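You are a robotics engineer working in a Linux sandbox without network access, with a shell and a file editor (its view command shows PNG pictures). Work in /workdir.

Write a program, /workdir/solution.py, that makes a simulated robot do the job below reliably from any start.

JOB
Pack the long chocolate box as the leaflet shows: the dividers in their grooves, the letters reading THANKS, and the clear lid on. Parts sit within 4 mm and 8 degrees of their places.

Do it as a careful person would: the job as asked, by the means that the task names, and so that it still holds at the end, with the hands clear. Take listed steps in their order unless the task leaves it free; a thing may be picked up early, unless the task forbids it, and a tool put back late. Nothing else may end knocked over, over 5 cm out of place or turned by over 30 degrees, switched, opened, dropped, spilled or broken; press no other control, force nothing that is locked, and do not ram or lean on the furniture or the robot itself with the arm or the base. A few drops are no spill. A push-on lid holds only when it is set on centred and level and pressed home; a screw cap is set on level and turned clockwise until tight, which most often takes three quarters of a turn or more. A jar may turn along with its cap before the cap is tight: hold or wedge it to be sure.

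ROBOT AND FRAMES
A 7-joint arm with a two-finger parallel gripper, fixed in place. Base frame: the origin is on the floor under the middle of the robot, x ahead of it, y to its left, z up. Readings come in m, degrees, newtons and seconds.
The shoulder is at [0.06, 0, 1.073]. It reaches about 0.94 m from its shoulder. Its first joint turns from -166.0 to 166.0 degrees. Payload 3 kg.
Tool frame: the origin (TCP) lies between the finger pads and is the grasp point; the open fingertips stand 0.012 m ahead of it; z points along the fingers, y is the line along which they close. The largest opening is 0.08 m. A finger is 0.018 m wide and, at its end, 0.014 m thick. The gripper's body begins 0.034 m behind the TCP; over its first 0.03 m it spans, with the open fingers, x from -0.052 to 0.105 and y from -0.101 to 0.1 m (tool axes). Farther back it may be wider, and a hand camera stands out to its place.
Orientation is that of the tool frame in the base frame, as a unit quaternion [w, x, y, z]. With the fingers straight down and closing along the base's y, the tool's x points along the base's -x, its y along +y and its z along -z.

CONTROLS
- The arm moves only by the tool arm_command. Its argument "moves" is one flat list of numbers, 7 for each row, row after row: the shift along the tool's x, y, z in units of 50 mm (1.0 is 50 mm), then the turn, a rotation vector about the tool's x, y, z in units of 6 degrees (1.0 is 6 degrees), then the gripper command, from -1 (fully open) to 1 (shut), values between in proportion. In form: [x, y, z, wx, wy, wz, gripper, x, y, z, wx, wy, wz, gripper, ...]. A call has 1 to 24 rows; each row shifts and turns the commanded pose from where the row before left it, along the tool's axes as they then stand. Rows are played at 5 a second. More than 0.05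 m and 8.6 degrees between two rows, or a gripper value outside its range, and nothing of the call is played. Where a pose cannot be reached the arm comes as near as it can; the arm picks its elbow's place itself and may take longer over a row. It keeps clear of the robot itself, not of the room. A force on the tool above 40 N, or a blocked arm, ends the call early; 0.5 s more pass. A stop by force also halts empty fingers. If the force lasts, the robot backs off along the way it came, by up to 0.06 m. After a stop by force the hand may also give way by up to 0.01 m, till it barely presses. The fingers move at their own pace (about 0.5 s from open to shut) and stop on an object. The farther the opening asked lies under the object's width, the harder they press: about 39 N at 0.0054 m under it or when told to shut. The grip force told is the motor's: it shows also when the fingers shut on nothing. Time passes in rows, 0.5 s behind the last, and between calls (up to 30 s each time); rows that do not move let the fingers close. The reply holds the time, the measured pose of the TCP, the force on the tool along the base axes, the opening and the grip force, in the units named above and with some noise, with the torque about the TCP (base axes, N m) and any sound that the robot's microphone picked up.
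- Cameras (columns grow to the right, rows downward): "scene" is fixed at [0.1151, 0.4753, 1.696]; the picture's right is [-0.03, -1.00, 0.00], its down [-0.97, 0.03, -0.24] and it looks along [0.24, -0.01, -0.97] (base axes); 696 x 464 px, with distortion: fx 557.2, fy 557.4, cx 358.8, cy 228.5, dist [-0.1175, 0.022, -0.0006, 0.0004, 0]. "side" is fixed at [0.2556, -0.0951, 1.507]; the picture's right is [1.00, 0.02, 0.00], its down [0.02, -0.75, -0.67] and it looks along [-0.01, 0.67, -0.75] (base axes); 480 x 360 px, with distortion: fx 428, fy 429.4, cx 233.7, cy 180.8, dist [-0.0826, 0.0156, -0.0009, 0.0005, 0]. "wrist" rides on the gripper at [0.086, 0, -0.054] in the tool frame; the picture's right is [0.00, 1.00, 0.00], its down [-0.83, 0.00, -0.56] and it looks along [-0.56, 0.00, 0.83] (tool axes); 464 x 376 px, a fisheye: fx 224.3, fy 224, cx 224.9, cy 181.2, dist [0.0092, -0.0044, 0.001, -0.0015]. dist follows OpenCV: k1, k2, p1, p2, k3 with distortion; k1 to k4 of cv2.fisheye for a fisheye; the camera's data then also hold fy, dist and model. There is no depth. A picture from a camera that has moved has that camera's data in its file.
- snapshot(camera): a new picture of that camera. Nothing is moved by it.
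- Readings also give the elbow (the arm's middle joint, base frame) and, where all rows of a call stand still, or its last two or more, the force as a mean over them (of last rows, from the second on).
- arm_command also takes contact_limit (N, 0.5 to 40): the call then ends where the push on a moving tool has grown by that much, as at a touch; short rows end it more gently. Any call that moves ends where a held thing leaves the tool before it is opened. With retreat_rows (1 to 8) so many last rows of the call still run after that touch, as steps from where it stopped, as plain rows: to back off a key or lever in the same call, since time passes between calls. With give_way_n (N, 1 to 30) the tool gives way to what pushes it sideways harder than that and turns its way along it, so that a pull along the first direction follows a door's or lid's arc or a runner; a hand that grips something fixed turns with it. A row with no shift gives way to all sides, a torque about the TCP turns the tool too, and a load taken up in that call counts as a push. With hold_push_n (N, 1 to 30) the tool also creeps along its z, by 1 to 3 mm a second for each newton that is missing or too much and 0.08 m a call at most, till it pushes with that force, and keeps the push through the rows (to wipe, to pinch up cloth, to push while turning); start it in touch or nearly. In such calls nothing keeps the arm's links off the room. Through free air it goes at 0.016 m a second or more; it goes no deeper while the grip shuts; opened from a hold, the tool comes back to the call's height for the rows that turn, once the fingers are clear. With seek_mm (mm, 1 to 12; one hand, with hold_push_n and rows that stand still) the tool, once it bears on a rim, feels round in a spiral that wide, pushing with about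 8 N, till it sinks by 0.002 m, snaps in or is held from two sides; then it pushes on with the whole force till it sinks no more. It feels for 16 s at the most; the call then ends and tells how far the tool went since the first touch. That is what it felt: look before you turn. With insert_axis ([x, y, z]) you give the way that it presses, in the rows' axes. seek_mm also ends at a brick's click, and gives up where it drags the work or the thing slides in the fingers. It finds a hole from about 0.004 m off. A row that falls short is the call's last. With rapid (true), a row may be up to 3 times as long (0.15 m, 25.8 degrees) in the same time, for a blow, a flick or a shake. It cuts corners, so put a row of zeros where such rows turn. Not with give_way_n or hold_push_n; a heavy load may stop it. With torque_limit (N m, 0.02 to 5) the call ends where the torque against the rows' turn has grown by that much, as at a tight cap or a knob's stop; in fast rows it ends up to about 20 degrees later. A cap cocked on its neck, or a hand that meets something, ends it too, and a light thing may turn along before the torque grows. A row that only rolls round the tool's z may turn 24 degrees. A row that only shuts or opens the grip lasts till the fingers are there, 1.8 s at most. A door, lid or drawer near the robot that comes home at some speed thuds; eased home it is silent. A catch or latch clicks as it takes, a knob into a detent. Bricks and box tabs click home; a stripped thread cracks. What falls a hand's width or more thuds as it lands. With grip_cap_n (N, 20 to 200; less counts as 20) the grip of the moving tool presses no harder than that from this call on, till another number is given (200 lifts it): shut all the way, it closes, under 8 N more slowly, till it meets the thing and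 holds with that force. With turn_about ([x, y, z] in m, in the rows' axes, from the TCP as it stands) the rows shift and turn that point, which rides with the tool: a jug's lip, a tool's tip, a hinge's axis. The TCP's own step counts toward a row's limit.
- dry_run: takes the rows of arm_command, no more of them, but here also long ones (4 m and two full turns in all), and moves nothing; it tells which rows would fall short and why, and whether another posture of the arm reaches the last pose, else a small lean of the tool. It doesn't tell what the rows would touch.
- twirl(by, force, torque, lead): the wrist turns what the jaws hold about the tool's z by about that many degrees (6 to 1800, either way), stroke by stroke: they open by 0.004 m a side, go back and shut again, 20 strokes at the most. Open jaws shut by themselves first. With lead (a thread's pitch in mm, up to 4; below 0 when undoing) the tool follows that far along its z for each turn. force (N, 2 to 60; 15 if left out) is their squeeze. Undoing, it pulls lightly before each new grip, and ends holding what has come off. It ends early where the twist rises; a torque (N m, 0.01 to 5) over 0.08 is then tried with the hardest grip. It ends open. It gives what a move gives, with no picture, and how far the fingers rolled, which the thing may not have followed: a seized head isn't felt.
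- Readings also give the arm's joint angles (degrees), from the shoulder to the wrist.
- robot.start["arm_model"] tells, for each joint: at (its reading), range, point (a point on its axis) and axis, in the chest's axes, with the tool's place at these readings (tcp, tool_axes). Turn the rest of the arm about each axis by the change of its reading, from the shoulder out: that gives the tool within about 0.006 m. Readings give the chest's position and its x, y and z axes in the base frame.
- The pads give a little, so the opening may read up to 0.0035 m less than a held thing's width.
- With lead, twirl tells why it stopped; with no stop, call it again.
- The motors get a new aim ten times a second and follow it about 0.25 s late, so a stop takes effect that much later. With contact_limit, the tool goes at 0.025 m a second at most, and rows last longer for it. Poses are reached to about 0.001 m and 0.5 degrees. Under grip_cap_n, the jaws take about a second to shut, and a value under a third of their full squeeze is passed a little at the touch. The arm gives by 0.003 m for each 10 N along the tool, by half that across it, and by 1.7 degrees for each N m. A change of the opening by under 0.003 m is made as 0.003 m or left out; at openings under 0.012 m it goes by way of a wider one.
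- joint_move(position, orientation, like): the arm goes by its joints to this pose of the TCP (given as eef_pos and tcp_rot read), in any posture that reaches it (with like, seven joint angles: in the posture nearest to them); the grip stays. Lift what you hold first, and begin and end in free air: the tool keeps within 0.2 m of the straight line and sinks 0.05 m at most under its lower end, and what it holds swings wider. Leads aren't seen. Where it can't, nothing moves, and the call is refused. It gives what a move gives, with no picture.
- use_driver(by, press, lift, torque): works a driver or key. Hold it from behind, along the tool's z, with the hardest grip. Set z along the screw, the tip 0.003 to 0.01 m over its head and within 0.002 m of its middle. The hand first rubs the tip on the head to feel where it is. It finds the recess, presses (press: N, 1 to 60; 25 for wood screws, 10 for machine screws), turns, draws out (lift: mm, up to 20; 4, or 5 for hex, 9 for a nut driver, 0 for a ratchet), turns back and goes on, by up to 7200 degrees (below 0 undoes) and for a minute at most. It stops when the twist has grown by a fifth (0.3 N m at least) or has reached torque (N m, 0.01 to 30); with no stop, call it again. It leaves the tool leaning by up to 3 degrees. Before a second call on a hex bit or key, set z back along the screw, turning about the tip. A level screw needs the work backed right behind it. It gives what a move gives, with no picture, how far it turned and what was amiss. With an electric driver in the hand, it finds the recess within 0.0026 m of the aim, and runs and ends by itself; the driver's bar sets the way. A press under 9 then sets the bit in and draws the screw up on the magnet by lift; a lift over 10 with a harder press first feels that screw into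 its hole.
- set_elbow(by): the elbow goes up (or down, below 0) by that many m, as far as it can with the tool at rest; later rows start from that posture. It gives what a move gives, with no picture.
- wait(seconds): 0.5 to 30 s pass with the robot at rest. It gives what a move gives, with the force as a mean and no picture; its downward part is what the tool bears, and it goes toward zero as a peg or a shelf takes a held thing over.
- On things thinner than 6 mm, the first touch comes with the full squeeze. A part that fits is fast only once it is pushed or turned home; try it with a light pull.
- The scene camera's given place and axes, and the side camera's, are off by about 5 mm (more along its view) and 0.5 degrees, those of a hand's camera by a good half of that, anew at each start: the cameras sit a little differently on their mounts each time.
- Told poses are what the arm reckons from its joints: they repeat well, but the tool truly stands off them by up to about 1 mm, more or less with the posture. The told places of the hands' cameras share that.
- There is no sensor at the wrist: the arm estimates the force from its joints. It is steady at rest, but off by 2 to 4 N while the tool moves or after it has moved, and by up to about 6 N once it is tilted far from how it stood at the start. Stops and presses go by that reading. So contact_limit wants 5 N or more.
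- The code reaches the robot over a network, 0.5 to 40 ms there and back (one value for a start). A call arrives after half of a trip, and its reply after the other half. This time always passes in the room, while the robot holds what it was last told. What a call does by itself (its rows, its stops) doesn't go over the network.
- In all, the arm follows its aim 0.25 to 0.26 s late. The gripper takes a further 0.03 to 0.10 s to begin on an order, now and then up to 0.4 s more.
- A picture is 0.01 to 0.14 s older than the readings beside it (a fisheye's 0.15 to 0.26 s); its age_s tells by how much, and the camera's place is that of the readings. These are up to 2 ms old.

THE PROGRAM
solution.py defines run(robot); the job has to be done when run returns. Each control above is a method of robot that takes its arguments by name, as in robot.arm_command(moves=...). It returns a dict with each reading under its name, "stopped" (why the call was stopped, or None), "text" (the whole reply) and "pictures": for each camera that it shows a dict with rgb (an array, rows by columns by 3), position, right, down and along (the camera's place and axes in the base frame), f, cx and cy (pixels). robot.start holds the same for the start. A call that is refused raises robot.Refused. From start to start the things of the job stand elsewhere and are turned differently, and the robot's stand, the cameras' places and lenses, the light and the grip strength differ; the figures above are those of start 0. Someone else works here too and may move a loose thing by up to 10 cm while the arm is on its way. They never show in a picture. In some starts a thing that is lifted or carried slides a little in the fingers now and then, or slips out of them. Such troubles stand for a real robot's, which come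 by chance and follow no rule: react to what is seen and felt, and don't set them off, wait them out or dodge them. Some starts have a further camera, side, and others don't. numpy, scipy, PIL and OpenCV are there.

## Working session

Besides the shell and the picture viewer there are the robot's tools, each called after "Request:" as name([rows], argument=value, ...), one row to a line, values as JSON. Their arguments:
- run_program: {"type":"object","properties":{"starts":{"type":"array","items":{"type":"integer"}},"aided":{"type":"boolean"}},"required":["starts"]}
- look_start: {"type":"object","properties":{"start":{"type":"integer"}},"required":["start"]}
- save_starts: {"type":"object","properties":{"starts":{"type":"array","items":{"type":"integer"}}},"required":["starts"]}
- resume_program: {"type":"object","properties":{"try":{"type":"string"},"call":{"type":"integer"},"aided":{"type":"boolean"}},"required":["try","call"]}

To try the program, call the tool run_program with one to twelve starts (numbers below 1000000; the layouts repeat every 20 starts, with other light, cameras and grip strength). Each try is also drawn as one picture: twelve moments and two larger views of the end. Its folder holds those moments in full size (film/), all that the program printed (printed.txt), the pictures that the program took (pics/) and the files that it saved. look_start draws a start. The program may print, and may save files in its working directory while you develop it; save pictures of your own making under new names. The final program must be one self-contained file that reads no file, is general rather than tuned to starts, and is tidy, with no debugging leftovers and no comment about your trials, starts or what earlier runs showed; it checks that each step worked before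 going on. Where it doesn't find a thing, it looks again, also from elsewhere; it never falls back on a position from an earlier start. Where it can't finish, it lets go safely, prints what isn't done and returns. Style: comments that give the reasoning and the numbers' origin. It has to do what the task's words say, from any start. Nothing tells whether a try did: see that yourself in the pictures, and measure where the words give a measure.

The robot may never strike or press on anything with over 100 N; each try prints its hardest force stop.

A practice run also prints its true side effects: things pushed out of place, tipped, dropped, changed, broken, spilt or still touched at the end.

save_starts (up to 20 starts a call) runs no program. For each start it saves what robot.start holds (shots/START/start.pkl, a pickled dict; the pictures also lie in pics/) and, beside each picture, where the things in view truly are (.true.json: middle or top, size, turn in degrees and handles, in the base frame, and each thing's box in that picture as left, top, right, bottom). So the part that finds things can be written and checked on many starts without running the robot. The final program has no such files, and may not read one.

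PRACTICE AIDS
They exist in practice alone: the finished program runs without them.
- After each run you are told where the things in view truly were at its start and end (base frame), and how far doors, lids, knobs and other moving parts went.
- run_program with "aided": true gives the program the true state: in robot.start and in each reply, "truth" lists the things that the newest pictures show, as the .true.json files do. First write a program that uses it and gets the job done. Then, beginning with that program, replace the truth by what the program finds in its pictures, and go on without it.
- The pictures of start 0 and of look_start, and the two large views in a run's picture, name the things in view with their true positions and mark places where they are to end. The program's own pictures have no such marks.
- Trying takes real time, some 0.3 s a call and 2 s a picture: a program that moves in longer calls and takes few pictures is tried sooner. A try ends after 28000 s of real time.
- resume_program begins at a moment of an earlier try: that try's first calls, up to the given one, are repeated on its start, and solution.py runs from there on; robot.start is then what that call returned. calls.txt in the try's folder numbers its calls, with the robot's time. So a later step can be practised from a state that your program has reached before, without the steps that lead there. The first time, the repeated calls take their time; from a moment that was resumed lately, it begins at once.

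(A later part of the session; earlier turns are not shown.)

```bash
cd /workdir && cat src/f_arm.py src/g_job.py
```

```text
# ------------------------------------------------------------------------------------------ arm

def polar(tool):
    """A tool pose as (radius, azimuth, height, spin, pitch, roll). The spin is the heading of the
    tool's x less the azimuth. The last joint can't go round: it leaves out spins of 25 to 80."""
    heading, pitch, roll = Rotation.from_matrix((tool @ DOWN)[:3, :3]).as_euler('ZYX', degrees=True)
    towards = azimuth(tool[:3, 3])
    return np.array([np.linalg.norm((tool[:3, 3] - SHOULDER)[:2]), towards, tool[2, 3],
                     (heading - towards - 52) % 360 + 52, -pitch, roll])


def from_polar(radius, towards, height, spin, pitch, roll):
    return (flat(*SHOULDER[:2], towards) @ flat(radius, 0, spin, height) @ DOWN @ turn(y=pitch) @ turn(x=roll))


def wrist_of(tool):
    """The wrist's centre: 207 mm behind the TCP and 88 mm off the tool's axis, on the robot's side."""
    behind = apply(tool, (0, 0, -207))
    inward = SHOULDER - behind
    inward -= tool[:3, 2] * (inward @ tool[:3, 2])
    return behind + 88 * inward / np.linalg.norm(inward)


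def in_reach(tool):
    """A quick test, with the links of the arm's model: 327 and 393 mm. Folded, they put the wrist
    205 mm from the shoulder; the hand tips outward by 33 degrees past the forearm at the most."""
    radius, towards, _, spin, _, _ = polar(tool)
    wrist = wrist_of(tool) - SHOULDER
    span = np.linalg.norm(wrist)
    if not (205 < span < 712 and 85 < spin < 380):
        return False
    forearm = 12 + np.degrees(np.arccos((393 ** 2 + span ** 2 - 327 ** 2) / (2 * 393 * span)) - np.arcsin(wrist[2] / span))
    dip = np.degrees(np.arccos(tool[:3, 2] @ flat(0, 0, towards)[:3, 0]))
    # The hand has to stay 100 mm from the middle of the robot's base.
    return dip > forearm - 28 and (
        radius > 300 or np.linalg.norm(apply(tool, HAND)[:, :2] - SHOULDER[:2], axis=1).min() > 100)


# What stands out behind the fingers: the body, the camera on its bracket, and the flange.
HAND = np.vstack([Block((-34, -101, -110), (34, 101, -34)).surface(12),
                  Block((-52, -45, -90), (105, 45, -34)).surface(12),
                  Block((-50, -50, -260), (50, 50, -110)).surface(35)])
# The wrist and the end of the forearm, around the wrist's centre: x points away from the robot.
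FOREARM = Block((-200, -130, -60), (60, 130, 60)).surface(30)


@lru_cache(None)
def finger_points(opening):
    return np.vstack([block.surface(6) for block in hand_blocks(opening)[1:]])


class Surroundings:
    """What the hand has to keep clear of: low things, the tall leaflet, the parts being worked on,
    which only the fingers may come near, and whatever stands beside the table."""

    def __init__(self, low, tall, worked, table):
        self.low, self.tall, self.worked, self.table = low, tall, worked, table

    def clear(self, tool, opening, held=None):
        body, fingers = apply(tool, HAND), apply(tool, finger_points(opening))
        points = np.vstack([body, fingers] + ([held.moved(tool).surface(10)] if held else []))
        # Low down, the hand juts out over the edge by no more than it takes to get a letter there.
        if self.table and self.table.overhang(points[points[:, 2] < 160]).max(initial=0) > 115:
            return False
        wrist = wrist_of(tool)
        forearm = apply(flat(*wrist[:2], azimuth(wrist), wrist[2]), FOREARM)
        # The leaflet is given more room than the rest, since it is only measured from afar.
        tests = ((self.low, points[points[:, 2] < 50], 2), (self.worked, body[body[:, 2] < 50], 2),
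                 (self.tall, np.vstack([points, forearm]), 7))
        return fingers[:, 2].min() > 1 and body[:, 2].min() > 6 and all(
            block.gap(near).min(initial=99) > room for blocks, near, room in tests for block in blocks)


GRIP_FORCE = 20         # N, the gentlest grip there is: the parts are card, chocolate and thin plastic
EMPTY = 0.7             # the opening of shut fingers reads 0.2, and 1.5 on a divider
CARRY_HEIGHT = 72       # of the TCP; what it holds then passes 12 mm over the tallest loose part


class Arm:
    """Moves the tool to poses. It ends some 0.5 mm off the commanded one; about half of such a miss
    lasts and half is chance, so the next move takes out half of it."""

    def __init__(self, robot):
        self.robot, self.opening = robot, 80
        self.read(robot.start)
        self.origin = self.tool         # where the next move is reckoned from

    def read(self, reply):
        w, x, y, z = reply['tcp_rot']
        self.tool = pose(np.multiply(reply['eef_pos'], 1000) - (0, 0, TABLE_HEIGHT),
                         Rotation.from_quat([x, y, z, w]).as_matrix())
        self.width = 1000 * reply['grip_width']
        roll, bend = reply['joint angles'][4:6]
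        self.flipped = abs(roll) > 110 and bend < -12       # the forearm rolled over, the wrist bent back

    def row(self, change):
        six = six_of(change)
        return [*six[:3] / 50, *six[3:] / 6, 1 - self.opening / 40]

    def play(self, rows, **limits):
        """Play rows; returns why the arm stopped short, or None."""
        for first in range(0, len(rows), 24):
            try:
                reply = self.robot.arm_command(moves=[float(x) for row in rows[first:first + 24] for x in row],
                                               grip_cap_n=GRIP_FORCE, **limits)
            except self.robot.Refused as refusal:
                raise Trouble(f'the arm refused: {refusal}') from refusal
            self.read(reply)
            if reply['stopped']:
                self.origin = self.tool
                return reply['stopped']
        return None

    def move(self, *goals, stride=45, touch=None):
        """Go straight from goal to goal, by `stride` mm a row. With `touch` (N) the move ends at a
        contact, and then returns False."""
        rows, here = [], self.origin
        for goal in goals:
            start, six = here, six_of(inv(here) @ goal)
            count = int(max(np.linalg.norm(six[:3]) / stride, np.linalg.norm(six[3:]) / min(8, stride))) + 1
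            for i in range(count):
                there = start @ step(six * (i + 1) / count)
                rows.append(self.row(inv(here) @ there))
                here = there
        stopped = self.play(rows + [self.row(np.eye(4))], **({'contact_limit': touch} if touch else {}))
        short = not stopped and distance(self.tool, here) > 8
        self.origin = self.tool if stopped or short else here @ step(six_of(inv(here) @ self.tool) / 2)
        if 'left the tool' in (stopped or '') or self.opening == 0 and self.width < EMPTY:
            raise Slipped('the part slipped out of the fingers')
        if stopped and not (touch and 'as much as was asked' in stopped):
            raise Trouble(f'the arm stopped: {stopped}')
        if short:
            raise Trouble('the arm fell short')
        return not stopped

    def set_opening(self, opening):
        self.opening = min(opening, 80)
        self.play([self.row(np.eye(4))] * 2)

    def unflip(self):
        """Near the robot a tipped hand can make the wrist flip over, and then little is in reach.
        A move by the joints turns it back, rising all the way to a pose higher than the leaflet."""
        towards = azimuth(self.tool[:3, 3])
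        for radius, height in product((350, 420), (380, 440)):
            goal = from_polar(radius, towards, height, 180, 0, 0)
            x, y, z, w = Rotation.from_matrix(goal[:3, :3]).as_quat()
            with suppress(self.robot.Refused):
                self.read(self.robot.joint_move(position=((goal[:3, 3] + (0, 0, TABLE_HEIGHT)) / 1000).tolist(),
                                                orientation=[w, x, y, z], like=[towards, -30, 0, 150, 0, 60, 0]))
                self.origin = self.tool
                return

    def accepts(self, goals):
        """Whether the arm itself finds the whole way in reach."""
        rows = [self.row(inv(a) @ b) for a, b in zip([self.tool, *goals], goals)]
        try:
            return not self.robot.dry_run(moves=[float(x) for row in rows for x in row]).get('would fall short')
        except self.robot.Refused:
            return False

    def routes(self, goal, around, held=None):
        """Free ways to a pose, the lowest first. They swing round the shoulder, so that the last
        joint never has to pass its stop, and draw in towards the robot where the leaflet is near.
        The hand makes its large turns 340 mm or more from the shoulder, clear of the robot's body."""
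        start, end = polar(self.tool), polar(goal)
        end[1] = start[1] + wrap(end[1] - start[1])
        turning = np.abs(end - start)[3:].max() > 30
        for height, inward in ((CARRY_HEIGHT, 0), (CARRY_HEIGHT, 50), (100, 0), (100, 100), (140, 50),
                               (140, 150), (220, 100), (330, 0)):
            corners = [start, start.copy(), start.copy(), end.copy(), end.copy(), end]
            for corner in corners[1:-1]:
                corner[2] = max(corner[2], height)
            for corner in corners[2:-2]:
                corner[0] = max(corner[0] - inward, 340 if inward or turning else 0)
            way = []
            for a, b in zip(corners, corners[1:]):
                units = np.abs(b - a) * (1 / 60, a[0] / 57.3 / 60, 1 / 120, 1 / 21, 1 / 15, 1 / 15)
                count = int(np.ceil(np.linalg.norm(units) - 0.02))
                way += [from_polar(*(a + (b - a) * (i + 1) / count)) for i in range(count)]
            if all(around.clear(tool, self.opening, held) for tool in way):
                yield way or [goal]

    def way_to(self, goal, around, held=None):
        return next((way for way in self.routes(goal, around, held)
                     if self.accepts(way[::-1][::len(way) // 24 + 1][::-1])), None)


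# ------------------------------------------------------------------------------------ workplace

STEADY = (1.5, 1.5, 0.7, 0.3, 0.3, 0.6)     # how far a standing part seems to move from view to view


def groove(box, index):
    """Where a divider belongs: its length lies across the box."""
    return box @ flat((index - 2) * PITCH, 0, 90, FLOOR + CARD[2])


def slot(rack, index):
    return rack @ shift(0, (index - 2) * 36, 10 + CARD[2])


def cell(box, letter):
    return box @ shift((WORD.index(letter) - 2.5) * PITCH, 0, FLOOR + LETTER[2])


def lid_seat(box):
    """The lid goes over the walls and stands on the base."""
    return box @ shift(z=FLOOR + LID[2])


def half_size(name):
    return dict(divider=CARD, lid=LID, rack=PLATE).get(name, LETTER)


def both_ways(where):
    return [where, where @ turn(z=180)]


def nearest_way(where, like):
    """Of the two ways round of a symmetric part, the one that is turned most like a given pose."""
    return max(both_ways(where), key=lambda way: way[:3, 0] @ like[:3, 0])


def hover(tool):
    return raised(tool, max(CARRY_HEIGHT + 3 - tool[2, 3], 20))


class Parts(dict):
    """The poses of the things on the table, by name."""

    def __missing__(self, name):
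        raise Missing(name)


class Workplace:
    """What is known of the things on the table, and the ways to find out more."""

    def __init__(self, robot):
        self.robot, self.arm, self.mount, self.parts = robot, Arm(robot), MOUNT, Parts()
        self.grooves, self.cells, self.slots = set(), set(), set(range(5))      # those that are filled
        self.held = self.grip = None        # the name of the held part, and its pose in the tool frame
        self.table = None
        self.alarms = []                    # each letter that was not found close up, and where
        # The fixed camera is aimed at the middle of the work.
        scene = robot.start['pictures']['scene']
        eye = np.multiply(scene['position'], 1000) - (0, 0, TABLE_HEIGHT)
        self.centre = (eye - np.multiply(scene['along'], eye[2] / scene['along'][2]))[:2]

    def blocks(self, *names):
        blocks = []
        for name in names:
            where = self.parts.get(name)
            if where is None:
                continue
            if name == 'leaflet':
                blocks += LEAFLET.at(where)
            elif name == 'box':
                blocks += BOX.at(where) + [Block(-CARD, CARD, groove(where, i)) for i in self.grooves]
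                blocks += [Block(-LETTER, LETTER, cell(where, letter)) for letter in self.cells]
            elif name == 'rack':
                blocks += RACK.at(where) + [Block(-CARD, CARD, slot(where, i)) for i in self.slots]
            elif name not in WORD:
                blocks.append(Block(-half_size(name), half_size(name), where))
            else:                   # a loose letter, however it may be turned or propped up
                blocks.append(centred(19, 19, 0, max(35, where[2, 3] + 18), flat(*where[:2, 3], 0)))
        return blocks

    def others(self, *names):
        return self.blocks(*(name for name in self.parts if name not in names))

    def around(self, *worked):
        return Surroundings(self.others('leaflet', *worked), self.blocks('leaflet'), self.blocks(*worked), self.table)

    def held_block(self):
        return self.held and Block(-half_size(self.held), half_size(self.held), self.grip)

    def feasible(self, tool, opening, *worked):
        """Whether the hand can come down to this pose from above."""
        if not (in_reach(tool) and in_reach(hover(tool))):
            return False
        around = self.around(*worked)
        return around.clear(tool, opening) and around.clear(hover(tool), opening)

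    def free(self, tool):
        return in_reach(tool) and self.around().clear(tool, self.arm.opening, self.held_block())

    def go(self, tools):
        """Go to the first of these poses that there is a free way to."""
        for tool in filter(self.free, tools):
            for again in (False, True):     # the wrist may flip on the way
                if self.arm.flipped:
                    self.arm.unflip()
                way = self.arm.way_to(tool, self.around(), self.held_block())
                if not way:
                    break
                self.arm.move(*way)
                if again or not self.arm.flipped:
                    return
        raise NoWay('there is no free way')

    def look(self):
        picture = self.robot.snapshot(camera='wrist')['pictures']['wrist']
        view = View(picture, self.arm.width, self.mount, 1)
        view.balance(table_gain(view, view.tool[:2, 3]))
        if self.held and self.held != 'lid':
            view.hand.append(self.held_block().moved(view.tool).grown(1))
        return view

    def look_from(self, tools):
        self.go(tools)
        return self.look()

    def look_over(self, tool, aside=0):
        """Look at a place with the hand turned as it is to work there. Where there is room, the
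        hand stands back, so that the camera looks steeply down and a held part hides nothing."""
        frame = levelled(hover(tool))
        return self.look_from(frame @ shift(-back, side, up) @ inv(frame) @ hover(tool) for side in (aside, 0)
                              for back, up in ((50, 0), (25, 0), (25, 25), (0, 0), (-25, 25)))

    def viewpoints(self, point, reach, pitches, spins):
        """Poses from which the camera has a point in the middle of its picture, that far away."""
        return [flat(*point[:2], azimuth(point) + spin, point[2]) @ DOWN @ turn(y=pitch)
                @ shift(*-MOUNT[:3, 3] - reach * MOUNT[:3, 2]) for pitch in pitches for spin in spins]

    def survey(self, wide=False):
        """Find everything from high up, where the hand passes over the 265 mm of the leaflet."""
        self.arm.move(raised(self.arm.tool, max(CARRY_HEIGHT - self.arm.tool[2, 3], 0)))
        if 'leaflet' not in self.parts:
            self.arm.move(raised(self.arm.tool, max(310 - self.arm.tool[2, 3], 0)))
        towards = azimuth(self.centre)
        radius = np.clip(np.linalg.norm(self.centre - SHOULDER[:2]) - 30, 380, 600)
        spots = [(170, 0), (0, 0), (-170, 0)] + wide * [(-330, 60), (-110, 120), (110, 120), (330, 60)]
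        views = [self.look_from(from_polar(radius - back - more, towards + swing, 310, 180 - swing, 15, 0)
                                for more in (0, 60)) for aside, back in spots for swing in [np.degrees(aside / radius)]]
        if self.mount is MOUNT:
            self.calibrate(views)
        chart = self.chart_of(views)
        for name in ('box', 'rack', 'lid', *WORD):
            if name != self.held and name not in self.cells:
                self.find(name, chart)

    def chart_of(self, views):
        """The chart of the whole table. The hand mustn't come down before the leaflet is known."""
        chart = Chart(views, self.centre)
        leaflet = find_leaflet(chart)
        self.parts['leaflet'] = self.parts['leaflet'] if leaflet is None else leaflet
        chart.hide(self.blocks('leaflet')[:1])
        self.table = Table(chart)
        return chart

    def find(self, name, chart):
        """Look a part up on a chart; returns whether it is there."""
        taken = np.zeros(chart.xy.shape[:2], bool)
        for other, x, y in (('box', 122, 38), ('rack', 38, 98)):
            if name not in (other, 'box') and other in self.parts:
                taken |= chart.covered(self.parts[other], x, y)
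        if name == 'S' and 'lid' in self.parts:     # from afar, the ribbon blurs to its colour
            taken |= chart.covered(self.parts['lid'], 18, 36)
        if name in WORD:
            return self.find_letter(name, chart, taken)
        where = dict(box=find_box, rack=find_rack, lid=find_lid)[name](chart, taken)
        if where is not None:
            # The slots and cells keep their numbers; at first, the word is to read from the side
            # that the leaflet is read from.
            self.parts[name] = nearest_way(where, self.parts.get(name, self.parts['leaflet']))
        return where is not None

    def find_letter(self, letter, chart, taken):
        """On the table or, after a fall, on the box or the rack. A place that has been a false alarm
        is only tried again when there is no better one."""
        def alarms(place):
            return sum(name == letter and distance(place, other) < 25 for name, other in self.alarms)

        on_table = self.table.overhang(chart.xy) < 15
        places = [flat(*spot, 0, 15) for spot in letter_patches(chart, letter, on_table & ~taken)]
        for view in chart.views:
            view.be_picky(letter)
        places += [flat(*spot, 0, 27) for spot in letter_patches(chart, letter, taken)]
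        if places:
            self.parts[letter] = min(places, key=alarms)
        return any(not alarms(place) for place in places)

    def aloft(self, where):
        """Whether a letter lies on the box or the rack."""
        return min(block.gap((*where[:2, 3], 3)) for block in self.blocks('box', 'rack')) < 8

    def search(self, name):
        """Look for a part around where it was, and failing that on the whole table."""
        if name in self.parts and self.mount is not MOUNT:
            point = self.parts[name][:3, 3]
            with suppress(NoWay):
                views = [self.look_from(self.viewpoints(point, 270, (15, 0, 35), spins))
                         for spins in ((210, 180, 250, 290), (150, 180, 110))]
                chart = Chart(views, point[:2])
                chart.hide(self.blocks('leaflet')[:1])
                if self.find(name, chart):
                    return
        self.survey(wide=True)

    def calibrate(self, views):
        """Find the camera's true place on the hand: seen with the hand turned and tipped in
        different ways, the box has to stay where it is."""
        self.find('box', self.chart_of(views))
        box, views = self.parts['box'], list(views)
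        for reach, pitches, spins in ((230, (25, 12, 0), (180, 200, 160)), (190, (0, 25), (110, 130, 150)),
                                      (190, (0, 25), (200, 180, 220)), (190, (25, 0), (290, 260, 230))):
            with suppress(NoWay):
                views.append(self.look_from(self.viewpoints(box[:3, 3], reach, pitches, spins)))
        fits = [fit(BOX, [view], box, (4, 4, 3, 0.5, 0.5, 1), self.blocks('leaflet'), 12) for view in views]
        good = [(view, where) for view, (where, share) in zip(views, fits) if share > 0.55]
        if len(good) < 5:
            raise Missing('box')
        self.mount, self.parts['box'] = fit_mount(BOX, *zip(*good), flat(*box[:2, 3], heading_of(box)))
        for view in views:
            view.mount = self.mount

    def refit(self, name, view):
        """Measure the box, the rack or the lid again; it has to be about where it was."""
        last, others = self.parts[name], self.others(name, 'lid')
        if name == 'lid':
            where, share = fit_lid(view, flat(*last[:2, 3], heading_of(last), LID[2]), (2, 3, 0.7, 0.3, 0.3, 2), others)
        else:                   # what it holds hides some of its edges, and goes along with it
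            model = copy.copy(BOX if name == 'box' else RACK)
            model.blocks = [block.moved(inv(last)) for block in self.blocks(name)]
            where, share = fit(model, [view], flat(*last[:2, 3], heading_of(last)), STEADY, others, 10)
        if share < 0.58:
            raise Missing(name)
        self.parts[name] = levelled(where)
        return self.parts[name]

    def close_views(self, near):
        """Pictures of a spot from some 140 mm, from one side and the other."""
        # The camera's places; the second lot serves where the leaflet leaves little room.
        lots = ([(35, 55), (35, -55), (100, 50), (100, -50), (15, 0)],
                [(60, 110), (60, -110), (150, 0), (130, 100), (130, -100)])
        spins = np.clip(polar(self.arm.tool)[3], 130, 330), 180, 230, 130, 280, 350
        for spots, pitch, spin in product(lots, (0, 15, 30, -15), spins):
            frame, lean = flat(*near[:2], azimuth(near) + spin, 90), DOWN @ turn(y=pitch)
            tools = list(filter(self.free, (frame @ shift(x - apply(lean, MOUNT[:3, 3])[0], y) @ lean for x, y in spots)))
            for tool in tools if len(tools) > 1 else ():
                with suppress(NoWay):
                    yield self.look_from([tool])

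    def measure_letter(self, letter):
        """A loose letter's full pose, from two views or more, and whether its strokes were seen.
        On the box or the rack it is partly hidden, so more views and fewer edges are asked for."""
        near, aloft, silhouettes = self.parts[letter][:3, 3], self.aloft(self.parts[letter]), []
        blocks = self.blocks('box', 'rack', 'leaflet')
        for count, view in enumerate(islice(self.close_views(near), 7)):
            if aloft:
                view.be_picky(letter)
            silhouette = Silhouette(view, letter, near, blocks)
            if silhouette.found:
                silhouettes.append(silhouette)
                near = silhouette.at_height(27 if aloft else 15)
                if len(silhouettes) > 1 + aloft:
                    where, read, share = letter_pose(letter, silhouettes, near, blocks)
                    if share > 0.55 - 0.1 * aloft and (read or count > 3):
                        self.parts[letter] = where
                        return where, read
            elif count > 1 and not silhouettes:
                break
        self.alarms.append((letter, self.parts[letter]))
        raise Missing(letter)

    def measure_divider(self, origin):
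        """The pose of the one that fell. It is looked for where it was lost, and then around there,
        first towards where it came from."""
        last = self.parts['divider'][:3, 3]
        known = [groove(self.parts['box'], i) for i in self.grooves] + [slot(self.parts['rack'], i) for i in self.slots]
        ring = sorted(last + np.pad(115 * COMPASS[::4], ((0, 0), (0, 1))), key=lambda spot: distance(pose(spot), origin))
        for near in (last, *ring):
            for _ in range(3):
                views = list(islice(self.close_views(near), 4))
                card, score = find_card(views, near, self.others('divider', 'leaflet'), known) if views else (None, 0)
                if score > 0.26 and np.linalg.norm((card[:3, 3] - near)[:2]) < 35:      # chance scores up to 0.25
                    self.parts['divider'] = card
                    return card
                if score < 0.22:
                    break
                near = card[:3, 3]      # it shows best from right over it
        box = self.parts['box']
        views = list(islice(self.close_views(apply(box, (np.clip(apply(inv(box), last)[0], -70, 70), 0, 0))), 4))
        card, score = find_card_on_floor(views, box, known) if views else (None, 0)
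        if score < 0.09:            # there, chance scores up to 0.08
            raise Trouble('the fallen divider is not to be seen')
        self.parts['divider'] = card
        return card
```

```bash
cd /workdir && sed -n 1,345p src/h_pack.py
```

```text
# ------------------------------------------------------------------------------------------ job

TOUCH = 9               # N; less than 8 is mistaken for a contact when the arm changes direction


def wiggle(first, last, swings):
    """Steps from one to another, each put off the straight way by a swing (x, y)."""
    return np.linspace(first, last, len(swings)) + np.pad(swings, ((0, 0), (0, 4)))


# The parts have less play than the arm and the camera together can be off by. So each is tipped,
# one corner goes in first with room to spare, and nudges its wall while the part is levelled: that
# leaves all the play to the other side. Where that doesn't help, the part is wiggled as it passes
# the rim, 14 mm over the floor; the lagging arm makes about two thirds of each swing.
# Given are the first corner and the steps of its way, as shifts from its place and turns about itself.
WAYS_IN = dict(
    # 0.5 mm of play to each wall, and 1 mm to each side of a groove. The nudge goes on while the
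    # second end passes the rim, faster than the arm's jitter, so that the touch is never lost.
    divider=((-CARD[0], 0, -CARD[2]),
             [(1.5, 0, 18, 0, -12, 0),
              *wiggle((1.5, 0, 15.5, 0, -12, 0), (1.5, 0, 11.5, 0, -12, 0), [(0, y) for y in (2, -2, 2, -2, 1)]),
              (1.5, 0, 10, 0, -12, 0), (-0.8, 0, 10, 0, -10, 0), (-4.3, 0, 10, 0, -2.5, 0), (-4.3, 0, 8, 0, -1, 0),
              (-4, 0, 1, 0, 0, 0)]),
    # 1.75 mm to each divider, whose top is 26 mm up, and 1.5 mm to each wall.
    letter=((-LETTER[0], 0, -LETTER[2]),
            [(1.5, 0, 30, 0, -10, 0), (1.5, 0, 23, 0, -10, 0), (-1.2, 0, 22.5, 0, -9, 0), (-1.2, 0, 21.5, 0, 0, 0),
             *wiggle((0, 0, 15.5, 0, 0, 0), (0, 0, 12, 0, 0, 0), [(-1, 1.6), (-1, -1.6), (1, -1.6), (1, 1.6)] * 2),
             (0, 0, 10, 0, 0, 0), (0, 0, 1, 0, 0, 0)]),
    # About 1 mm all round the walls; it is levelled first across the box and then along it.
    lid=(-LID, [(-1.8, -1.8, 18, 6, -3, 0), (-1.8, -1.8, 11, 6, -3, 0), (1.5, 1.5, 10.8, 6, -3, 0),
                (1.5, 1.5, 10.5, 0, -3, 0), (1.5, 0.8, 10, 0, 0, 0), (0.5, 0.3, 6, 0, 0, 0), (0.5, 0.3, 0, 0, 0, 0)]))
ENDS = (0, 180)         # which end goes in first: that away from the camera, or that towards it


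def way_in(kind, place, grip, end):
    """The tool's poses on the way into a place."""
    corner, steps = WAYS_IN[kind]
    tool = place @ inv(grip)
    pivot = nearest_way(place, tool) @ turn(z=end) @ shift(*corner)
    return [pivot @ step(numbers) @ inv(pivot) @ tool for numbers in steps]


def from_above(top, depth, pitch=0):
    """The tool's pose in a part's frame, closing along its y, with the fingertips reaching `depth`
    below its top."""
    tips = 12 * np.cos(np.radians(pitch)) + 9 * abs(np.sin(np.radians(pitch)))
    return shift(z=top - depth + tips) @ DOWN @ turn(y=pitch)


# The hand is tipped where it has to reach far or keep clear of something.
CARD_HOLDS = [from_above(CARD[2], 15, pitch) for pitch in (0, 10, -10, 20, -15)]
FLIPS = (turn(), turn(x=180), turn(y=180), turn(z=180))     # a divider looks the same after each


def letter_moves(where):
    """Ways to shift a letter: how unwelcome each is, the hold, and the hand's pitch on letting go.
    One that lies on its side or face is tipped over its edge. Else it is only carried off; in a
    tight spot by its corners, by its very top, or with the hand aslant."""
    faces = (turn(), turn(x=180), turn(x=90), turn(x=-90), turn(y=90), turn(y=-90))
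    resting = max(faces, key=lambda face: (where @ face)[2, 2])
    top, propped = np.abs(resting[:3, 2]) @ LETTER, tilt_of(where @ resting)
    for spin in range(0, 360, 90) if propped < 20 else ():
        frame = resting @ turn(z=spin)
        side = frame[2, 0]          # 1 where the strokes face the camera
        if side > 0.9 or tilt_of(where) > 135:
            yield from ((0, frame @ from_above(top, 18, pitch), last) for pitch, last in ((-18, 45), (-10, 48)))
        elif side < -0.9:
            yield from ((1, frame @ from_above(top, 18, pitch), last) for pitch, last in ((45, -18), (38, -20)))
    level, top = inv(where) @ levelled(where @ resting), np.abs(where[2, :3]) @ LETTER
    for spin, depth, pitch, roll in product(range(0, 360, 15), (top + 1, 12, 7), (0, 10, -10, 17, -17, -23, 30, 40), (0, 15, -15)):
        hold = level @ turn(z=spin) @ from_above(top, depth, pitch) @ turn(x=roll)
        twist = np.degrees(np.arccos(min(np.abs(hold[:3, 1]).max(), 1)))        # between the pads and its faces
        if depth > 7 or twist < 20:
            yield 2 + abs(pitch) + abs(roll) + 2.5 * twist + (top + 1 - depth) + 100 * (depth == 7), hold, pitch


def standing(card):
    """A divider's pose once it has come down on its long edge, on the table."""
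    return flat(*card[:2, 3], heading_of(card), CARD[2])


def span(name, hold):
    """A part's width between the pads."""
    return 2 * np.abs(hold[:3, 1]) @ half_size(name)


def effort(pick, put):
    """Less is better: little turning of the wrist, well away from its stops."""
    a, b = polar(pick)[3], polar(put)[3]
    return abs(a - b) + abs(a - 230) / 2 + abs(b - 230) / 2


def in_place(where, place):
    """Whether a part sits within the 4 mm and 8 degrees that the job allows."""
    miss = six_of(inv(place) @ where)
    return np.linalg.norm(miss[:3]) < 4 and np.linalg.norm(miss[3:]) < 8


class Packer(Workplace):
    """The steps of the job. Each may be begun again after a trouble, with or without its part in hand."""

    def __init__(self, robot):
        super().__init__(robot)
        self.hold = None            # how the last part was taken
        self.origin = None          # and where from
        self.jolted = False         # whether it has since been pushed against something
        self.rack_home = None       # once the rack has been drawn away: the hold, and where it stood
        self.covered = False        # whether the lid has been put on
        self.doubts = set()         # the parts that were put in, but did not show in their places

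    # -- taking and putting

    def can_put(self, kind, place, grip, opening, *gone, ends=ENDS):
        ways = (way_in(kind, place, grip, end) for end in ends)
        return any(all(self.feasible(way[i], opening, 'box', *gone) for i in (0, 2, -1)) for way in ways)

    def plan_hold(self, kind, name, part, holds, openings, places):
        """Of the holds (tool poses in the part's frame) and their mirror images, the first with
        which the part can be both taken and put into one of the places; or None."""
        for hold in holds:
            plans = [(effort(part @ way, place @ way), way) for way in (hold, turn(z=180) @ hold)
                     if self.feasible(part @ way, openings[0], name)
                     for place in places if self.can_put(kind, place, inv(way), openings[1], name)]
            if plans:
                return min(plans, key=lambda plan: plan[0])[1]
        return None

    def descend(self, name, tool, stride=5):
        self.arm.move(hover(tool), raised(tool, 24))
        if not self.arm.move(tool, stride=stride, touch=TOUCH) and distance(self.arm.tool, tool) > 2:
            self.lift()
            raise Trouble(f'the fingers met something on the way to the {name}')

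    def pick(self, name, part, hold, stride=5):
        self.descend(name, part @ hold, stride)
        self.take(name, part, hold)

    def take(self, name, part, hold):
        """Shut the fingers; they have to stop on the part's width, less the 3.5 mm that the pads may
        give. A part that is taken by its corners may turn till its faces meet the pads."""
        arm, opening = self.arm, self.arm.opening
        least = 2 * half_size(name)[np.abs(hold[:3, 1]) > 0.45].min()
        arm.set_opening(0)
        if not max(least - 3.5, EMPTY) < arm.width < span(name, hold) + 1.5:
            self.release(opening)
            raise Trouble(f'the fingers did not get the {name}')
        # The pads bring the part to their middle and square to themselves.
        planned, measured = inv(hold), inv(arm.tool) @ part
        self.held, self.grip = name, shift(*(measured - planned)[:3, 3] * (1, 0, 1)) @ planned
        self.hold, self.origin, self.jolted = hold, part, False
        self.parts.pop(name, None)

    def lift(self):
        self.arm.move(hover(self.arm.tool), stride=15)

    def release(self, opening):
        self.arm.set_opening(opening)
        self.held = None
        self.lift()

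    def lower(self, wheres):
        """Carry the held part to the first of these poses that there is a way to, the last bit
        gently and only till it touches; returns that pose."""
        for where in wheres:
            tool = where @ inv(self.grip)
            with suppress(NoWay):
                self.go([hover(tool)])
                self.arm.move(raised(tool, 14))
                self.arm.move(tool, stride=3, touch=TOUCH)
                return where
        raise NoWay(f'there is no free way to set the {self.held} down')

    def set_down(self, wheres, opening):
        self.parts[self.held] = self.lower(wheres)
        self.release(opening)

    def check_grip(self, view, x=1.2, z=2.5):
        """Measure the held part again, given how far it may have slid along the pads in x and z.
        Unless it is jolted, it only slides down. Returns whether it showed clearly."""
        view, guess = copy.copy(view), view.tool @ self.grip
        sigma = (x, 0.5, z, 0.2, 0.7, 0.4)
        view.hand = [] if self.held == 'divider' else view.hand[:len(hand_blocks(0))]
        if self.held == 'lid':
            where, share = fit_lid(view, guess, sigma)
        elif self.held == 'divider':    # its one corner can't tell a turn from a slide
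            where, share = fit_held_card(view, guess, np.multiply(sigma, (0.5, 1, 1, 1, 0, 1)))
        else:                           # from one guess alone, a stroke may be taken for its neighbour
            sigma = np.multiply(sigma, (1, 1, 1, 1, 4, 1) if self.jolted else (0.25, 1, 1, 1, 0.5, 1))
            where, share = max((fit(letter_model(self.held), [view], raised(guess, -slide), sigma) for slide in (0, 4, 8)),
                               key=lambda result: result[1])
        if share < (0.8 if self.held == 'divider' else 0.55):
            return False
        self.grip = inv(view.tool) @ where
        return True

    def insert(self, kind, place_in, either_way, opening, ends=ENDS):
        """Put the held part into its place, which `place_in` gives for a pose of the box, and let go."""
        arm, place = self.arm, place_in(self.parts['box'])
        ways = [way for way in both_ways(place)[:1 + either_way] if self.can_put(kind, way, self.grip, opening)]
        if not ways:
            raise Trouble(f'the place for the {self.held} is out of reach')
        place = min(ways, key=lambda way: effort(arm.tool, way @ inv(self.grip)))
        for aside in (0, 25, -25):      # another background may show the held part better
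            view = self.look_over(place @ inv(self.grip), aside)
            place = nearest_way(place_in(self.refit('box', view)), place)
            if self.check_grip(view):
                break
        end = next((end for end in ends if self.can_put(kind, place, self.grip, opening, ends=[end])
                    and arm.accepts(way_in(kind, place, self.grip, end))), None)
        if end is None:
            raise Trouble(f'the arm cannot tip the {self.held} into its place')
        over = way_in(kind, place, self.grip, end)[0]
        arm.move(raised(over, max(CARRY_HEIGHT - over[2, 3], 10)), raised(over, 10))
        arm.move(raised(over, 2))
        # From here the box is seen as the part was, so that the errors of the camera's mount cancel.
        place = nearest_way(place_in(self.refit('box', self.look())), place)
        way = way_in(kind, place, self.grip, end)
        if kind == 'letter':        # the fingertips have to stay over the rim
            tips = apply(way[-1], finger_points(opening))[:, 2].min() - self.parts['box'][2, 3]
            way[-1] = raised(way[-1], max(RIM + 1 - tips, 0))
        if not arm.move(*way, stride=2, touch=TOUCH) and distance(arm.tool, way[-1]) > 2.5:
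            self.jolted = True
            self.lift()
            raise Trouble(f'the {self.held} did not go in')
        self.release(opening)
        # The box has gone along with the nudge.
        self.parts['box'] = levelled(shift(*(way[-1] @ self.grip - place)[:2, 3]) @ self.parts['box'])

    def shows(self, model, place_in, least):
        """Whether the part that was just let go shows in its place, from one side or the other."""
        tool = self.arm.tool
        for aside in (35, -35):
            view = self.look_over(raised(tool, -20), aside)
            box = self.refit('box', view)
            where, share = fit(model, [view], place_in(box), (1.2, 1.2, 1.2, 2, 2, 1.5), BOX.at(box), 5)
            if share > least and in_place(where, place_in(box)):
                return True
        return False

    def needs_redoing(self, label, shown):
        """A part that doesn't show in its place is put in anew, but only once: the doubt may be the camera's."""
        redo = not shown and label not in self.doubts
        (self.doubts.discard if shown else self.doubts.add)(label)
        return redo

    def take_out(self, name, place):
        """Take the last part out again, as it was let go. The step then has to begin anew."""
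        origin, self.parts[name] = self.origin, place
        hold = min((shift(z=2) @ way @ self.hold for way in both_ways(np.eye(4))),
                   key=lambda hold: effort(self.arm.tool, place @ hold))
        self.go([hover(place @ hold)])
        self.pick(name, place, hold)
        self.origin = origin
        self.lift()
        raise Trouble(f'the {name} did not show in its place')

    # -- sliding

    def plan_slide(self, name, lots, opening, serves):
        """For the rack or the lid: a hold from the first lot that has one, and the shortest free way
        over the table to a pose that serves."""
        self.survey()
        start, half = self.parts[name], half_size(name)
        vacated = self.table.chart.covered(start, half[0] + 15, half[1] + 15)
        others, shell = self.others(name), Block(-half, half).surface(10)
        lots = [[hold for hold in holds if self.feasible(start @ hold, opening, name)] for holds in lots]
        steps = [0, 15, -15, 30, -30, 45, -45, 60, -60, 80, -80, 110, -110, 150, -150]
        changes = sorted(product(steps, steps, (0, 12, -12, 24, -24)), key=lambda c: np.hypot(*c[:2]) + abs(c[2]))
        for holds, (x, y, angle) in product(lots, changes[1:]):
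            # Fingers that stand beside a part can only push it ahead of them.
            holds = [hold for hold in holds
                     if abs(hold[1, 3]) < half[1] or -np.sign(hold[1, 3]) * y >= 2 * abs(x) + abs(angle)]
            way = [start @ flat(share * x, share * y, share * angle) for share in (0.25, 0.5, 0.75, 1)]
            # It has to serve even if the part stays a little behind.
            if (holds and all(block.gap(apply(at, shell)).min() > 4 for at in way for block in others)
                    and serves(way[-2]) and serves(way[-1])
                    and all(self.table.bare_share(at, *half[:2], vacated) > 0.95 for at in way)):
                for hold in holds:
                    if all(self.feasible(at @ hold, opening, name) for at in way):
                        return hold, way
        raise Trouble(f'there is no room to slide the {name}')

    def slide_rack(self, hold, goal):
        """Take the rack by its plate and draw it over the table."""
        self.arm.set_opening(74)
        rack = self.refit('rack', self.look_over(self.parts['rack'] @ hold))
        self.pick('rack', rack, hold)
        try:
            self.arm.move(raised(flat(*goal[:2, 3], heading_of(goal), rack[2, 3]) @ hold, 0.5), stride=4, touch=TOUCH)
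        finally:
            self.parts['rack'] = levelled(self.arm.tool @ self.grip)
            self.release(74)

    def slide_lid(self):
        """Draw the lid away from the leaflet with the fingers behind its far side or, where there is
        no room for them, on its top. From 3 mm off they come 5 mm nearer: the arm gives by the rest."""
        sides = list(product((0, -10, -17), (90, -90)))
        behind = [turn(z=spin) @ shift(-LID[1] - 12) @ from_above(LID[2], 12, pitch) for pitch, spin in sides]
        on_top = [turn(z=spin) @ from_above(LID[2], -3, pitch) for pitch, spin in sides[:4]]
        hold, way = self.plan_slide('lid', (behind, on_top), 50, lambda lid: self.plan_lid(lid) is not None)
        nearer = shift(y=-5 * np.sign(hold[1, 3])) if abs(hold[1, 3]) > LID[1] else shift(z=-5)
        self.arm.set_opening(50)
        lid = self.refit('lid', self.look_over(self.parts['lid'] @ hold))
        self.descend('lid', lid @ hold)
        way = [flat(*at[:2, 3], heading_of(at), lid[2, 3]) for at in way]
        self.arm.move(*(at @ nearer @ hold for at in (lid, *way)), way[-1] @ hold, stride=4)
        self.parts['lid'] = way[-1]
        self.lift()

    # -- dividers

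    def plan_divider(self, rack, source, index):
        places = both_ways(groove(self.parts['box'], index))
        return self.plan_hold('divider', 'rack', slot(rack, source), CARD_HOLDS, (14, 14), places)

    def fetch_divider(self, index):
        """Take the nearest divider; if it is too far off or under the leaflet, draw the rack nearer."""
        source = min(self.slots, key=lambda i: polar(slot(self.parts['rack'], i))[0])
        if self.plan_divider(self.parts['rack'], source, index) is None:
            holds = [flat(0, y, spin) @ from_above(2 * PLATE[2], 7) for y in (0, 45, -45, 75, -75) for spin in (90, -90)]
            hold, way = self.plan_slide('rack', [holds], 74, lambda rack: all(
                self.plan_divider(rack, i, index) is not None for i in self.slots))
            self.rack_home = self.rack_home or (hold, self.parts['rack'])
            self.slide_rack(hold, way[-1])
        hold = self.plan_divider(self.parts['rack'], source, index)
        if hold is None:
            raise Trouble('no divider is in reach')
        self.arm.set_opening(14)
        rack = self.refit('rack', self.look_over(slot(self.parts['rack'], source) @ hold))
        self.pick('divider', slot(rack, source), hold)
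        self.slots.remove(source)
        self.lift()

    def regrip_divider(self, index):
        """Let the divider drop onto its long edge on the table, between loosened fingers, and take
        it anew. That tells how deep it sits between them, and a picture tells the rest."""
        arm, places = self.arm, both_ways(groove(self.parts['box'], index))
        hold = max(CARD_HOLDS, key=lambda hold: any(self.can_put('divider', place, inv(hold), 14) for place in places))
        self.grip = max((self.grip @ flip for flip in FLIPS), key=lambda grip: np.trace((grip @ hold)[:3, :3]))
        card = arm.tool @ self.grip
        heading = heading_of(card @ turn(z=90)) - 90 - azimuth(card[:3, 3])
        # From a corner it falls onto the long edge, as long as that rises by less than 56 degrees.
        drops = (flat(*spot, azimuth(spot) + heading + angle) @ turn(y=slope) for slope, spot, angle in product(
            (0, 20, -20, 40, -40), self.free_spots('divider', card[:2, 3]), (0, 40, -40, 80, -80)))
```

```bash
cd /workdir && sed -n 346,660p src/h_pack.py
```

```text
        drops = (raised(drop, 2 - apply(drop, SIGNS * CARD)[:, 2].min()) for drop in drops)
        stand = standing(self.lower(drop for drop in drops if self.feasible(drop @ inv(self.grip), 14)
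                                    and self.feasible(standing(drop) @ hold, 14)))
        arm.set_opening(7)
        arm.move(stand @ hold, stride=3, touch=TOUCH)
        self.take('divider', stand, hold)
        arm.move(raised(arm.tool, 20), stride=15)
        self.check_grip(self.look(), x=6, z=0.3)

    def plan_by_faces(self, card):
        """For a fallen divider that stands or leans steeply: the upright pose that the closing fingers
        bring it to, the hold and their opening; or None."""
        lean = np.degrees(np.arctan2(card[2, 1], np.hypot(*card[:2, 1])))
        corners = apply(card, SIGNS * CARD * (1, 0, 1))
        foot = flat(*corners[corners[:, 2].argmin(), :2], heading_of(card @ turn(z=90)) - 90, corners[:, 2].min())
        upright = foot @ turn(x=-lean) @ inv(foot) @ card
        top = apply(upright, SIGNS * CARD)[:, 2].max()
        opening = 16 + 2 * (top - foot[2, 3]) * abs(card[2, 1])
        for depth, pitch, along, spin in product((13, 9, 6), (0, 15, -15, 30), (0, 10, -10), (0, 180)):
            tool = flat(*upright[:2, 3], heading_of(foot) + spin) @ shift(along) @ from_above(top, depth, pitch)
            if (abs(lean) < 40 and top - depth < corners[:, 2].max() - 4
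                    and all(self.feasible(tool, width, 'divider') for width in (opening, 2))):
                return upright, inv(upright) @ tool, opening
        return None

    def edge_holds(self, card):
        """The free holds from edge to edge, with a corner of the fingertips near the card's rim. With
        each comes a turn of the card's frame that has x between the fingers and z towards that rim."""
        for flip in [flip @ quarter for quarter in (turn(), turn(y=90)) for flip in FLIPS]:
            frame, rim = card @ flip, np.abs(flip[:3, 2]) @ CARD
            hinge, rise = frame[:3, 0], frame[2, 2]
            if abs(hinge[2]) > 0.5 or rise < -0.15:
                continue
            ahead = np.cross(hinge, (0, 0, 1)) / np.hypot(*hinge[:2])
            axes = np.column_stack([ahead, hinge, np.cross(ahead, hinge)])
            width = 2 * np.abs(flip[:3, 0]) @ CARD
            pitches = (25, -15, 35, -22, 10, 2, -2)
            for pitch, inset in (*product(pitches, (8, 4)), *product(pitches, (15, 22))):
                # Where the card lies flat, the corner comes right down on what it lies on.
                for depth in (1.5,) if rise < 0.15 else (4, 1.5):
                    corner = raised(pose(apply(frame, (0, 0, rim - inset)), axes), -depth)
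                    tool = corner @ DOWN @ turn(y=pitch) @ shift(9 * np.sign(pitch), 0, -12)
                    if all(self.feasible(raised(tool, 2.6), width + more, 'divider') for more in (12, 0)):
                        yield flip, inv(card) @ tool
                        break

    def resting_poses(self, stage, near):
        """Where to let go of a divider: upright (0), leaning on the side of the rack (1) or flat (2)."""
        if stage == 1:      # between two frames, and at 27 degrees: a steeper one slides off
            for side, along in product((90, -90), (18, -18, 54, -54)):
                edge = self.parts['rack'] @ turn(z=side) @ shift(along, PLATE[0], 2 * PLATE[2] + 1.5)
                if self.table.bare_share(edge @ shift(y=22), 20, 8) > 0.7:
                    yield edge @ turn(x=63) @ shift(0, CARD[1], -8.5)
        else:
            for spot, spin in product(self.free_spots('divider', near), range(0, 360, 30)):
                yield flat(*spot, azimuth(spot) + spin, 6 if stage else CARD[2] + 0.5) @ turn(x=45 * stage)

    def plan_by_edges(self, card, stage):
        """This near the table the hand can tip by some 70 degrees: too little to stand a lying divider
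        up at once. A hold and a pose of that stage, from which it can go on to the next; or None."""
        holds = [(flip, hold) for flip, hold in self.edge_holds(card) if stage == 2 or abs(flip[0, 0]) > 0.5]
        for rest in self.resting_poses(stage, card[:2, 3]) if holds else ():
            plans = ((hold, way @ inv(flip)) for way in both_ways(rest) for flip, hold in holds)
            plan = next(((hold, goal) for hold, goal in plans
                         if tilt_of(goal @ hold @ DOWN) < 55 and self.feasible(goal @ hold, 50, 'divider')), None)
            if plan and (stage == 0 or self.plan_by_edges(raised(plan[1], -5 * (stage == 2)), stage - 1)):
                return plan
        return None

    def fetch_fallen_divider(self):
        """Only a divider that lies too flat to be taken by its faces is taken by its edges."""
        for _ in range(5):
            self.arm.set_opening(80)
            card = self.measure_divider(self.origin)
            plan = self.plan_by_faces(card)
            if plan:
                upright, hold, opening = plan
                self.arm.set_opening(opening)
                self.go([hover(upright @ hold)])
                self.pick('divider', upright, hold)
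                self.jolted = True
                self.lift()
                return
            plan = next(filter(None, (self.plan_by_edges(card, stage) for stage in range(3))), None)
            if plan is None:
                raise Trouble('there is no way to take the fallen divider')
            hold, goal = plan
            self.arm.set_opening(span('divider', hold) + 12)
            self.go([hover(card @ hold)])
            self.pick('divider', card, hold, stride=0.6)    # slowly, since the fingertips will touch
            self.lift()
            self.set_down([goal], span('divider', hold) + 12)
        raise Trouble('the fallen divider could not be stood up')

    def look_into_grooves(self):
        """A divider that slips right over a groove may fall into it."""
        for index in set(range(5)) - self.grooves:
            if (distance(groove(self.parts['box'], index), self.parts['divider']) < 25
                    and self.shows(SEATED_CARD, partial(groove, index=index), 0.6)):
                self.grooves.add(index)
                del self.parts['divider']
                return

    def place_divider(self, index):
        place_in = partial(groove, index=index)
        if 'divider' in self.parts:
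            self.look_into_grooves()
        if index not in self.grooves:
            if 'divider' in self.parts:
                self.fetch_fallen_divider()
            elif not self.held:
                self.fetch_divider(index)
            if self.jolted:
                self.regrip_divider(index)
            # With the ends taking turns, one nudge makes up for the other.
            self.insert('divider', place_in, True, 14, ENDS[::-1] if index % 2 else ENDS)
            self.grooves.add(index)
        if self.needs_redoing(f'divider {index + 1}', self.shows(SEATED_CARD, place_in, 0.6)):
            self.grooves.remove(index)
            self.take_out('divider', place_in(self.parts['box']))

    # -- letters

    def plan_letter(self, letter, where):
        """A hold across the letter's height, so that the fingers come down over the box's walls and
        not on the dividers; or None."""
        if tilt_of(where) > 40:
            return None
        places = both_ways(cell(self.parts['box'], letter))[:1 + (letter in TWO_WAY)]
        holds = [from_above(LETTER[2], 11, pitch) for pitch in (0, 10, -10, 20, -20)]
        return self.plan_hold('letter', letter, where, holds, (42, 38), places)

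    def free_spots(self, name, near):
        """Bare places on the table to put a part down, the nearest first."""
        spots = self.table.open_spots(45)
        points = np.column_stack([spots, np.full(len(spots), 5)])
        spots = spots[np.min([block.gap(points) for block in self.others(name)], 0) > 50]
        radius = np.linalg.norm(spots - SHOULDER[:2], axis=1)
        picked = []
        for spot in spots[np.argsort(np.linalg.norm(spots - near, axis=1) + 2 * np.abs(radius - 480).clip(120))]:
            if all(np.linalg.norm(spot - other) > 55 for other in picked):
                picked.append(spot)
        return picked[:14]

    def letter_drops(self, letter, hold, pitch, spin, spots):
        """Poses to let go of a letter in, with the hand at that pitch and as near that spin as may be.
        If the letter is upright then, it has to be able to go on into the box."""
        for spot, heading in product(spots, sorted(range(100, 380, 30), key=lambda heading: abs(heading - spin))):
            drop = flat(*spot, azimuth(spot) + heading) @ DOWN @ turn(y=pitch) @ pose(axes=hold[:3, :3].T)
            drop = raised(drop, 0.7 - foot_of(drop))
            if self.feasible(drop @ hold, 54, letter) and (tilt_of(drop) > 45 or self.plan_letter(
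                    letter, flat(*spot, heading_of(drop), LETTER[2])) is not None):
                yield drop

    def plan_shift(self, letter, where):
        """For a letter that can't go straight into the box: a hold, and some poses to let go of it in."""
        spots = self.free_spots(letter, where[:2, 3])
        for _, hold, pitch in sorted(letter_moves(where), key=lambda move: move[0]):
            if all(self.feasible(where @ hold, span(letter, hold) + more, letter) for more in (12, -4)):
                drops = list(islice(self.letter_drops(letter, hold, pitch, polar(where @ hold)[3], spots), 20))
                if drops:
                    return hold, drops
        raise Trouble(f'there is no way to take the {letter}')

    def take_letter(self, letter, where, read, hold):
        self.arm.set_opening(span(letter, hold) + 12)
        view, aloft = self.look_over(where @ hold), self.aloft(where)
        if aloft:
            view.be_picky(letter)
        sigma = np.where(np.abs(where[2, :3]) > 0.7, 0.3, 1.5)      # it can't have moved up or down
        seen, share = fit(letter_model(letter, read), [view], where, (*sigma, *(0.6 / sigma)),
                          self.blocks('box', 'rack', 'leaflet'), 6)
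        if share < (0.3 if aloft else 0.5):
            raise Missing(letter)
        self.pick(letter, seen, hold)
        self.jolted = tilt_of(seen) % 90 > 5        # a propped letter's tilt is only roughly known
        self.lift()

    def fetch_letter(self, letter):
        for _ in range(5):
            self.arm.set_opening(80)
            where, read = self.measure_letter(letter)
            hold = self.plan_letter(letter, where) if read and not self.aloft(where) else None
            if hold is not None:
                self.take_letter(letter, where, read, hold)
                return
            hold, drops = self.plan_shift(letter, where)
            self.take_letter(letter, where, read, hold)
            self.set_down(drops, 54)
        raise Trouble(f'the {letter} could not be turned up')

    def place_letter(self, letter):
        place_in = partial(cell, letter=letter)
        if letter not in self.cells:
            if not self.held:
                self.fetch_letter(letter)
            self.insert('letter', place_in, letter in TWO_WAY, 38)
            self.cells.add(letter)
        if self.needs_redoing(f'the letter {letter}', self.shows(Model(stroke_edges(letter)), place_in, 0.7)):
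            self.cells.remove(letter)
            self.take_out(letter, place_in(self.parts['box']))

    # -- lid

    def plan_lid(self, lid):
        holds = [from_above(LID[2], 16, pitch) for pitch in (0, 10, -10)]
        return self.plan_hold('lid', 'lid', lid, holds, (60, 62), both_ways(lid_seat(self.parts['box'])))

    def fetch_lid(self):
        if self.plan_lid(self.parts['lid']) is None:
            self.slide_lid()
        hold = self.plan_lid(self.parts['lid'])
        self.arm.set_opening(60)
        lid = self.refit('lid', self.look_over(self.parts['lid'] @ hold))
        self.pick('lid', lid, hold)
        self.lift()

    def place_lid(self):
        if not self.covered:
            if not self.held:
                self.fetch_lid()
            self.insert('lid', lid_seat, True, 62)
            self.covered = True
        if self.needs_redoing('the lid', self.closed()):
            self.covered = False
            self.take_out('lid', lid_seat(self.parts['box']))

    def closed(self):
        """Whether the lid shows in its place, with the word under it. The box's walls can't be
        made out through the lid, so the letters tell where the box is."""
        box = self.parts['box']
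        for back in (60, 30):
            view = self.look_from(box @ flat(0, 0, spin, 115) @ shift(-back) @ DOWN for spin in (90, -90, 0, 180))
            offsets = []
            for letter in WORD:
                where, share = fit(Model(stroke_edges(letter)), [view], cell(box, letter), (2, 2, 1, 1, 1, 2), reach=6)
                if share > 0.7:
                    offsets.append((where - cell(box, letter))[:3, 3])
            if len(offsets) > 3:        # glare or the ribbon may hide one or two
                seat = lid_seat(shift(*np.mean(offsets, 0)[:2]) @ box)
                lid, share = fit_lid(view, seat, (2, 2, 2, 1, 1, 1))
                if share > 0.5 and in_place(lid, seat):
                    return True
        return False

    # -- the whole

    def put_back(self):
        """Set the held part down where it came from or, failing that, on what is right under it."""
        opening = span(self.held, self.hold) + 12
        try:
            self.set_down([raised(self.origin, 1)], opening)
        except NoWay:
            self.arm.move(raised(self.arm.tool, 15 - self.arm.tool[2, 3]), stride=3, touch=TOUCH)
            self.parts[self.held] = levelled(self.arm.tool @ self.grip)
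            self.release(opening)

    def recover(self, trouble):
        """Find out how things stand after a trouble."""
        name = self.held
        if isinstance(trouble, Missing):
            self.search(trouble.name)
        elif name and isinstance(trouble, Slipped):
            self.parts[name] = flat(*self.arm.tool[:2, 3], heading_of(self.arm.tool @ self.grip), half_size(name)[2])
            self.release(span(name, self.hold) + 12)
            if name != 'divider':
                self.search(name)
        elif name == 'divider' and span(name, self.hold) < 2 * CARD[2] - 5:
            self.jolted = True      # held by its faces, it can be taken anew without being let go
        elif name:
            self.put_back()

    def attempt(self, action, *arguments):
        """Begin a step again after each trouble, a few times; returns whether it was done."""
        last = None
        for _ in range(10):
            try:
                if last:
                    self.recover(last)
                action(*arguments)
                return True
            except Trouble as trouble:
                print(f'Trouble: {trouble}.')
                last = trouble
        self.let_go()
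        return False

    def let_go(self):
        with suppress(Trouble):
            if self.held and self.arm.width > EMPTY:
                self.put_back()
        with suppress(Trouble):
            self.release(self.arm.width + 12)

    def pack(self):
        """Each stage has to be complete before the next; returns what is not done."""
        if not self.attempt(self.survey):
            return ['anything, since the parts were not found']
        divided = all(self.attempt(self.place_divider, index) for index in range(5))
        undone = [f'divider {i + 1}' for i in range(5) if i not in self.grooves]
        if self.rack_home and not self.attempt(self.slide_rack, *self.rack_home):
            undone.append('the rack back where it stood')
        # A letter that is hemmed in by others gets a second turn.
        for letter in 2 * WORD if divided else ():
            if letter not in self.cells:
                self.attempt(self.place_letter, letter)
        undone += [f'the letter {letter}' for letter in WORD if letter not in self.cells]
        if len(self.cells) < len(WORD) or not self.attempt(self.place_lid):
            undone.append('the lid')
        return undone + [f'the check of {label}' for label in sorted(self.doubts)]


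def run(robot):
    undone = Packer(robot).pack()
    print(f'Not done: {", ".join(undone)}.' if undone else 'The box is packed.')
```

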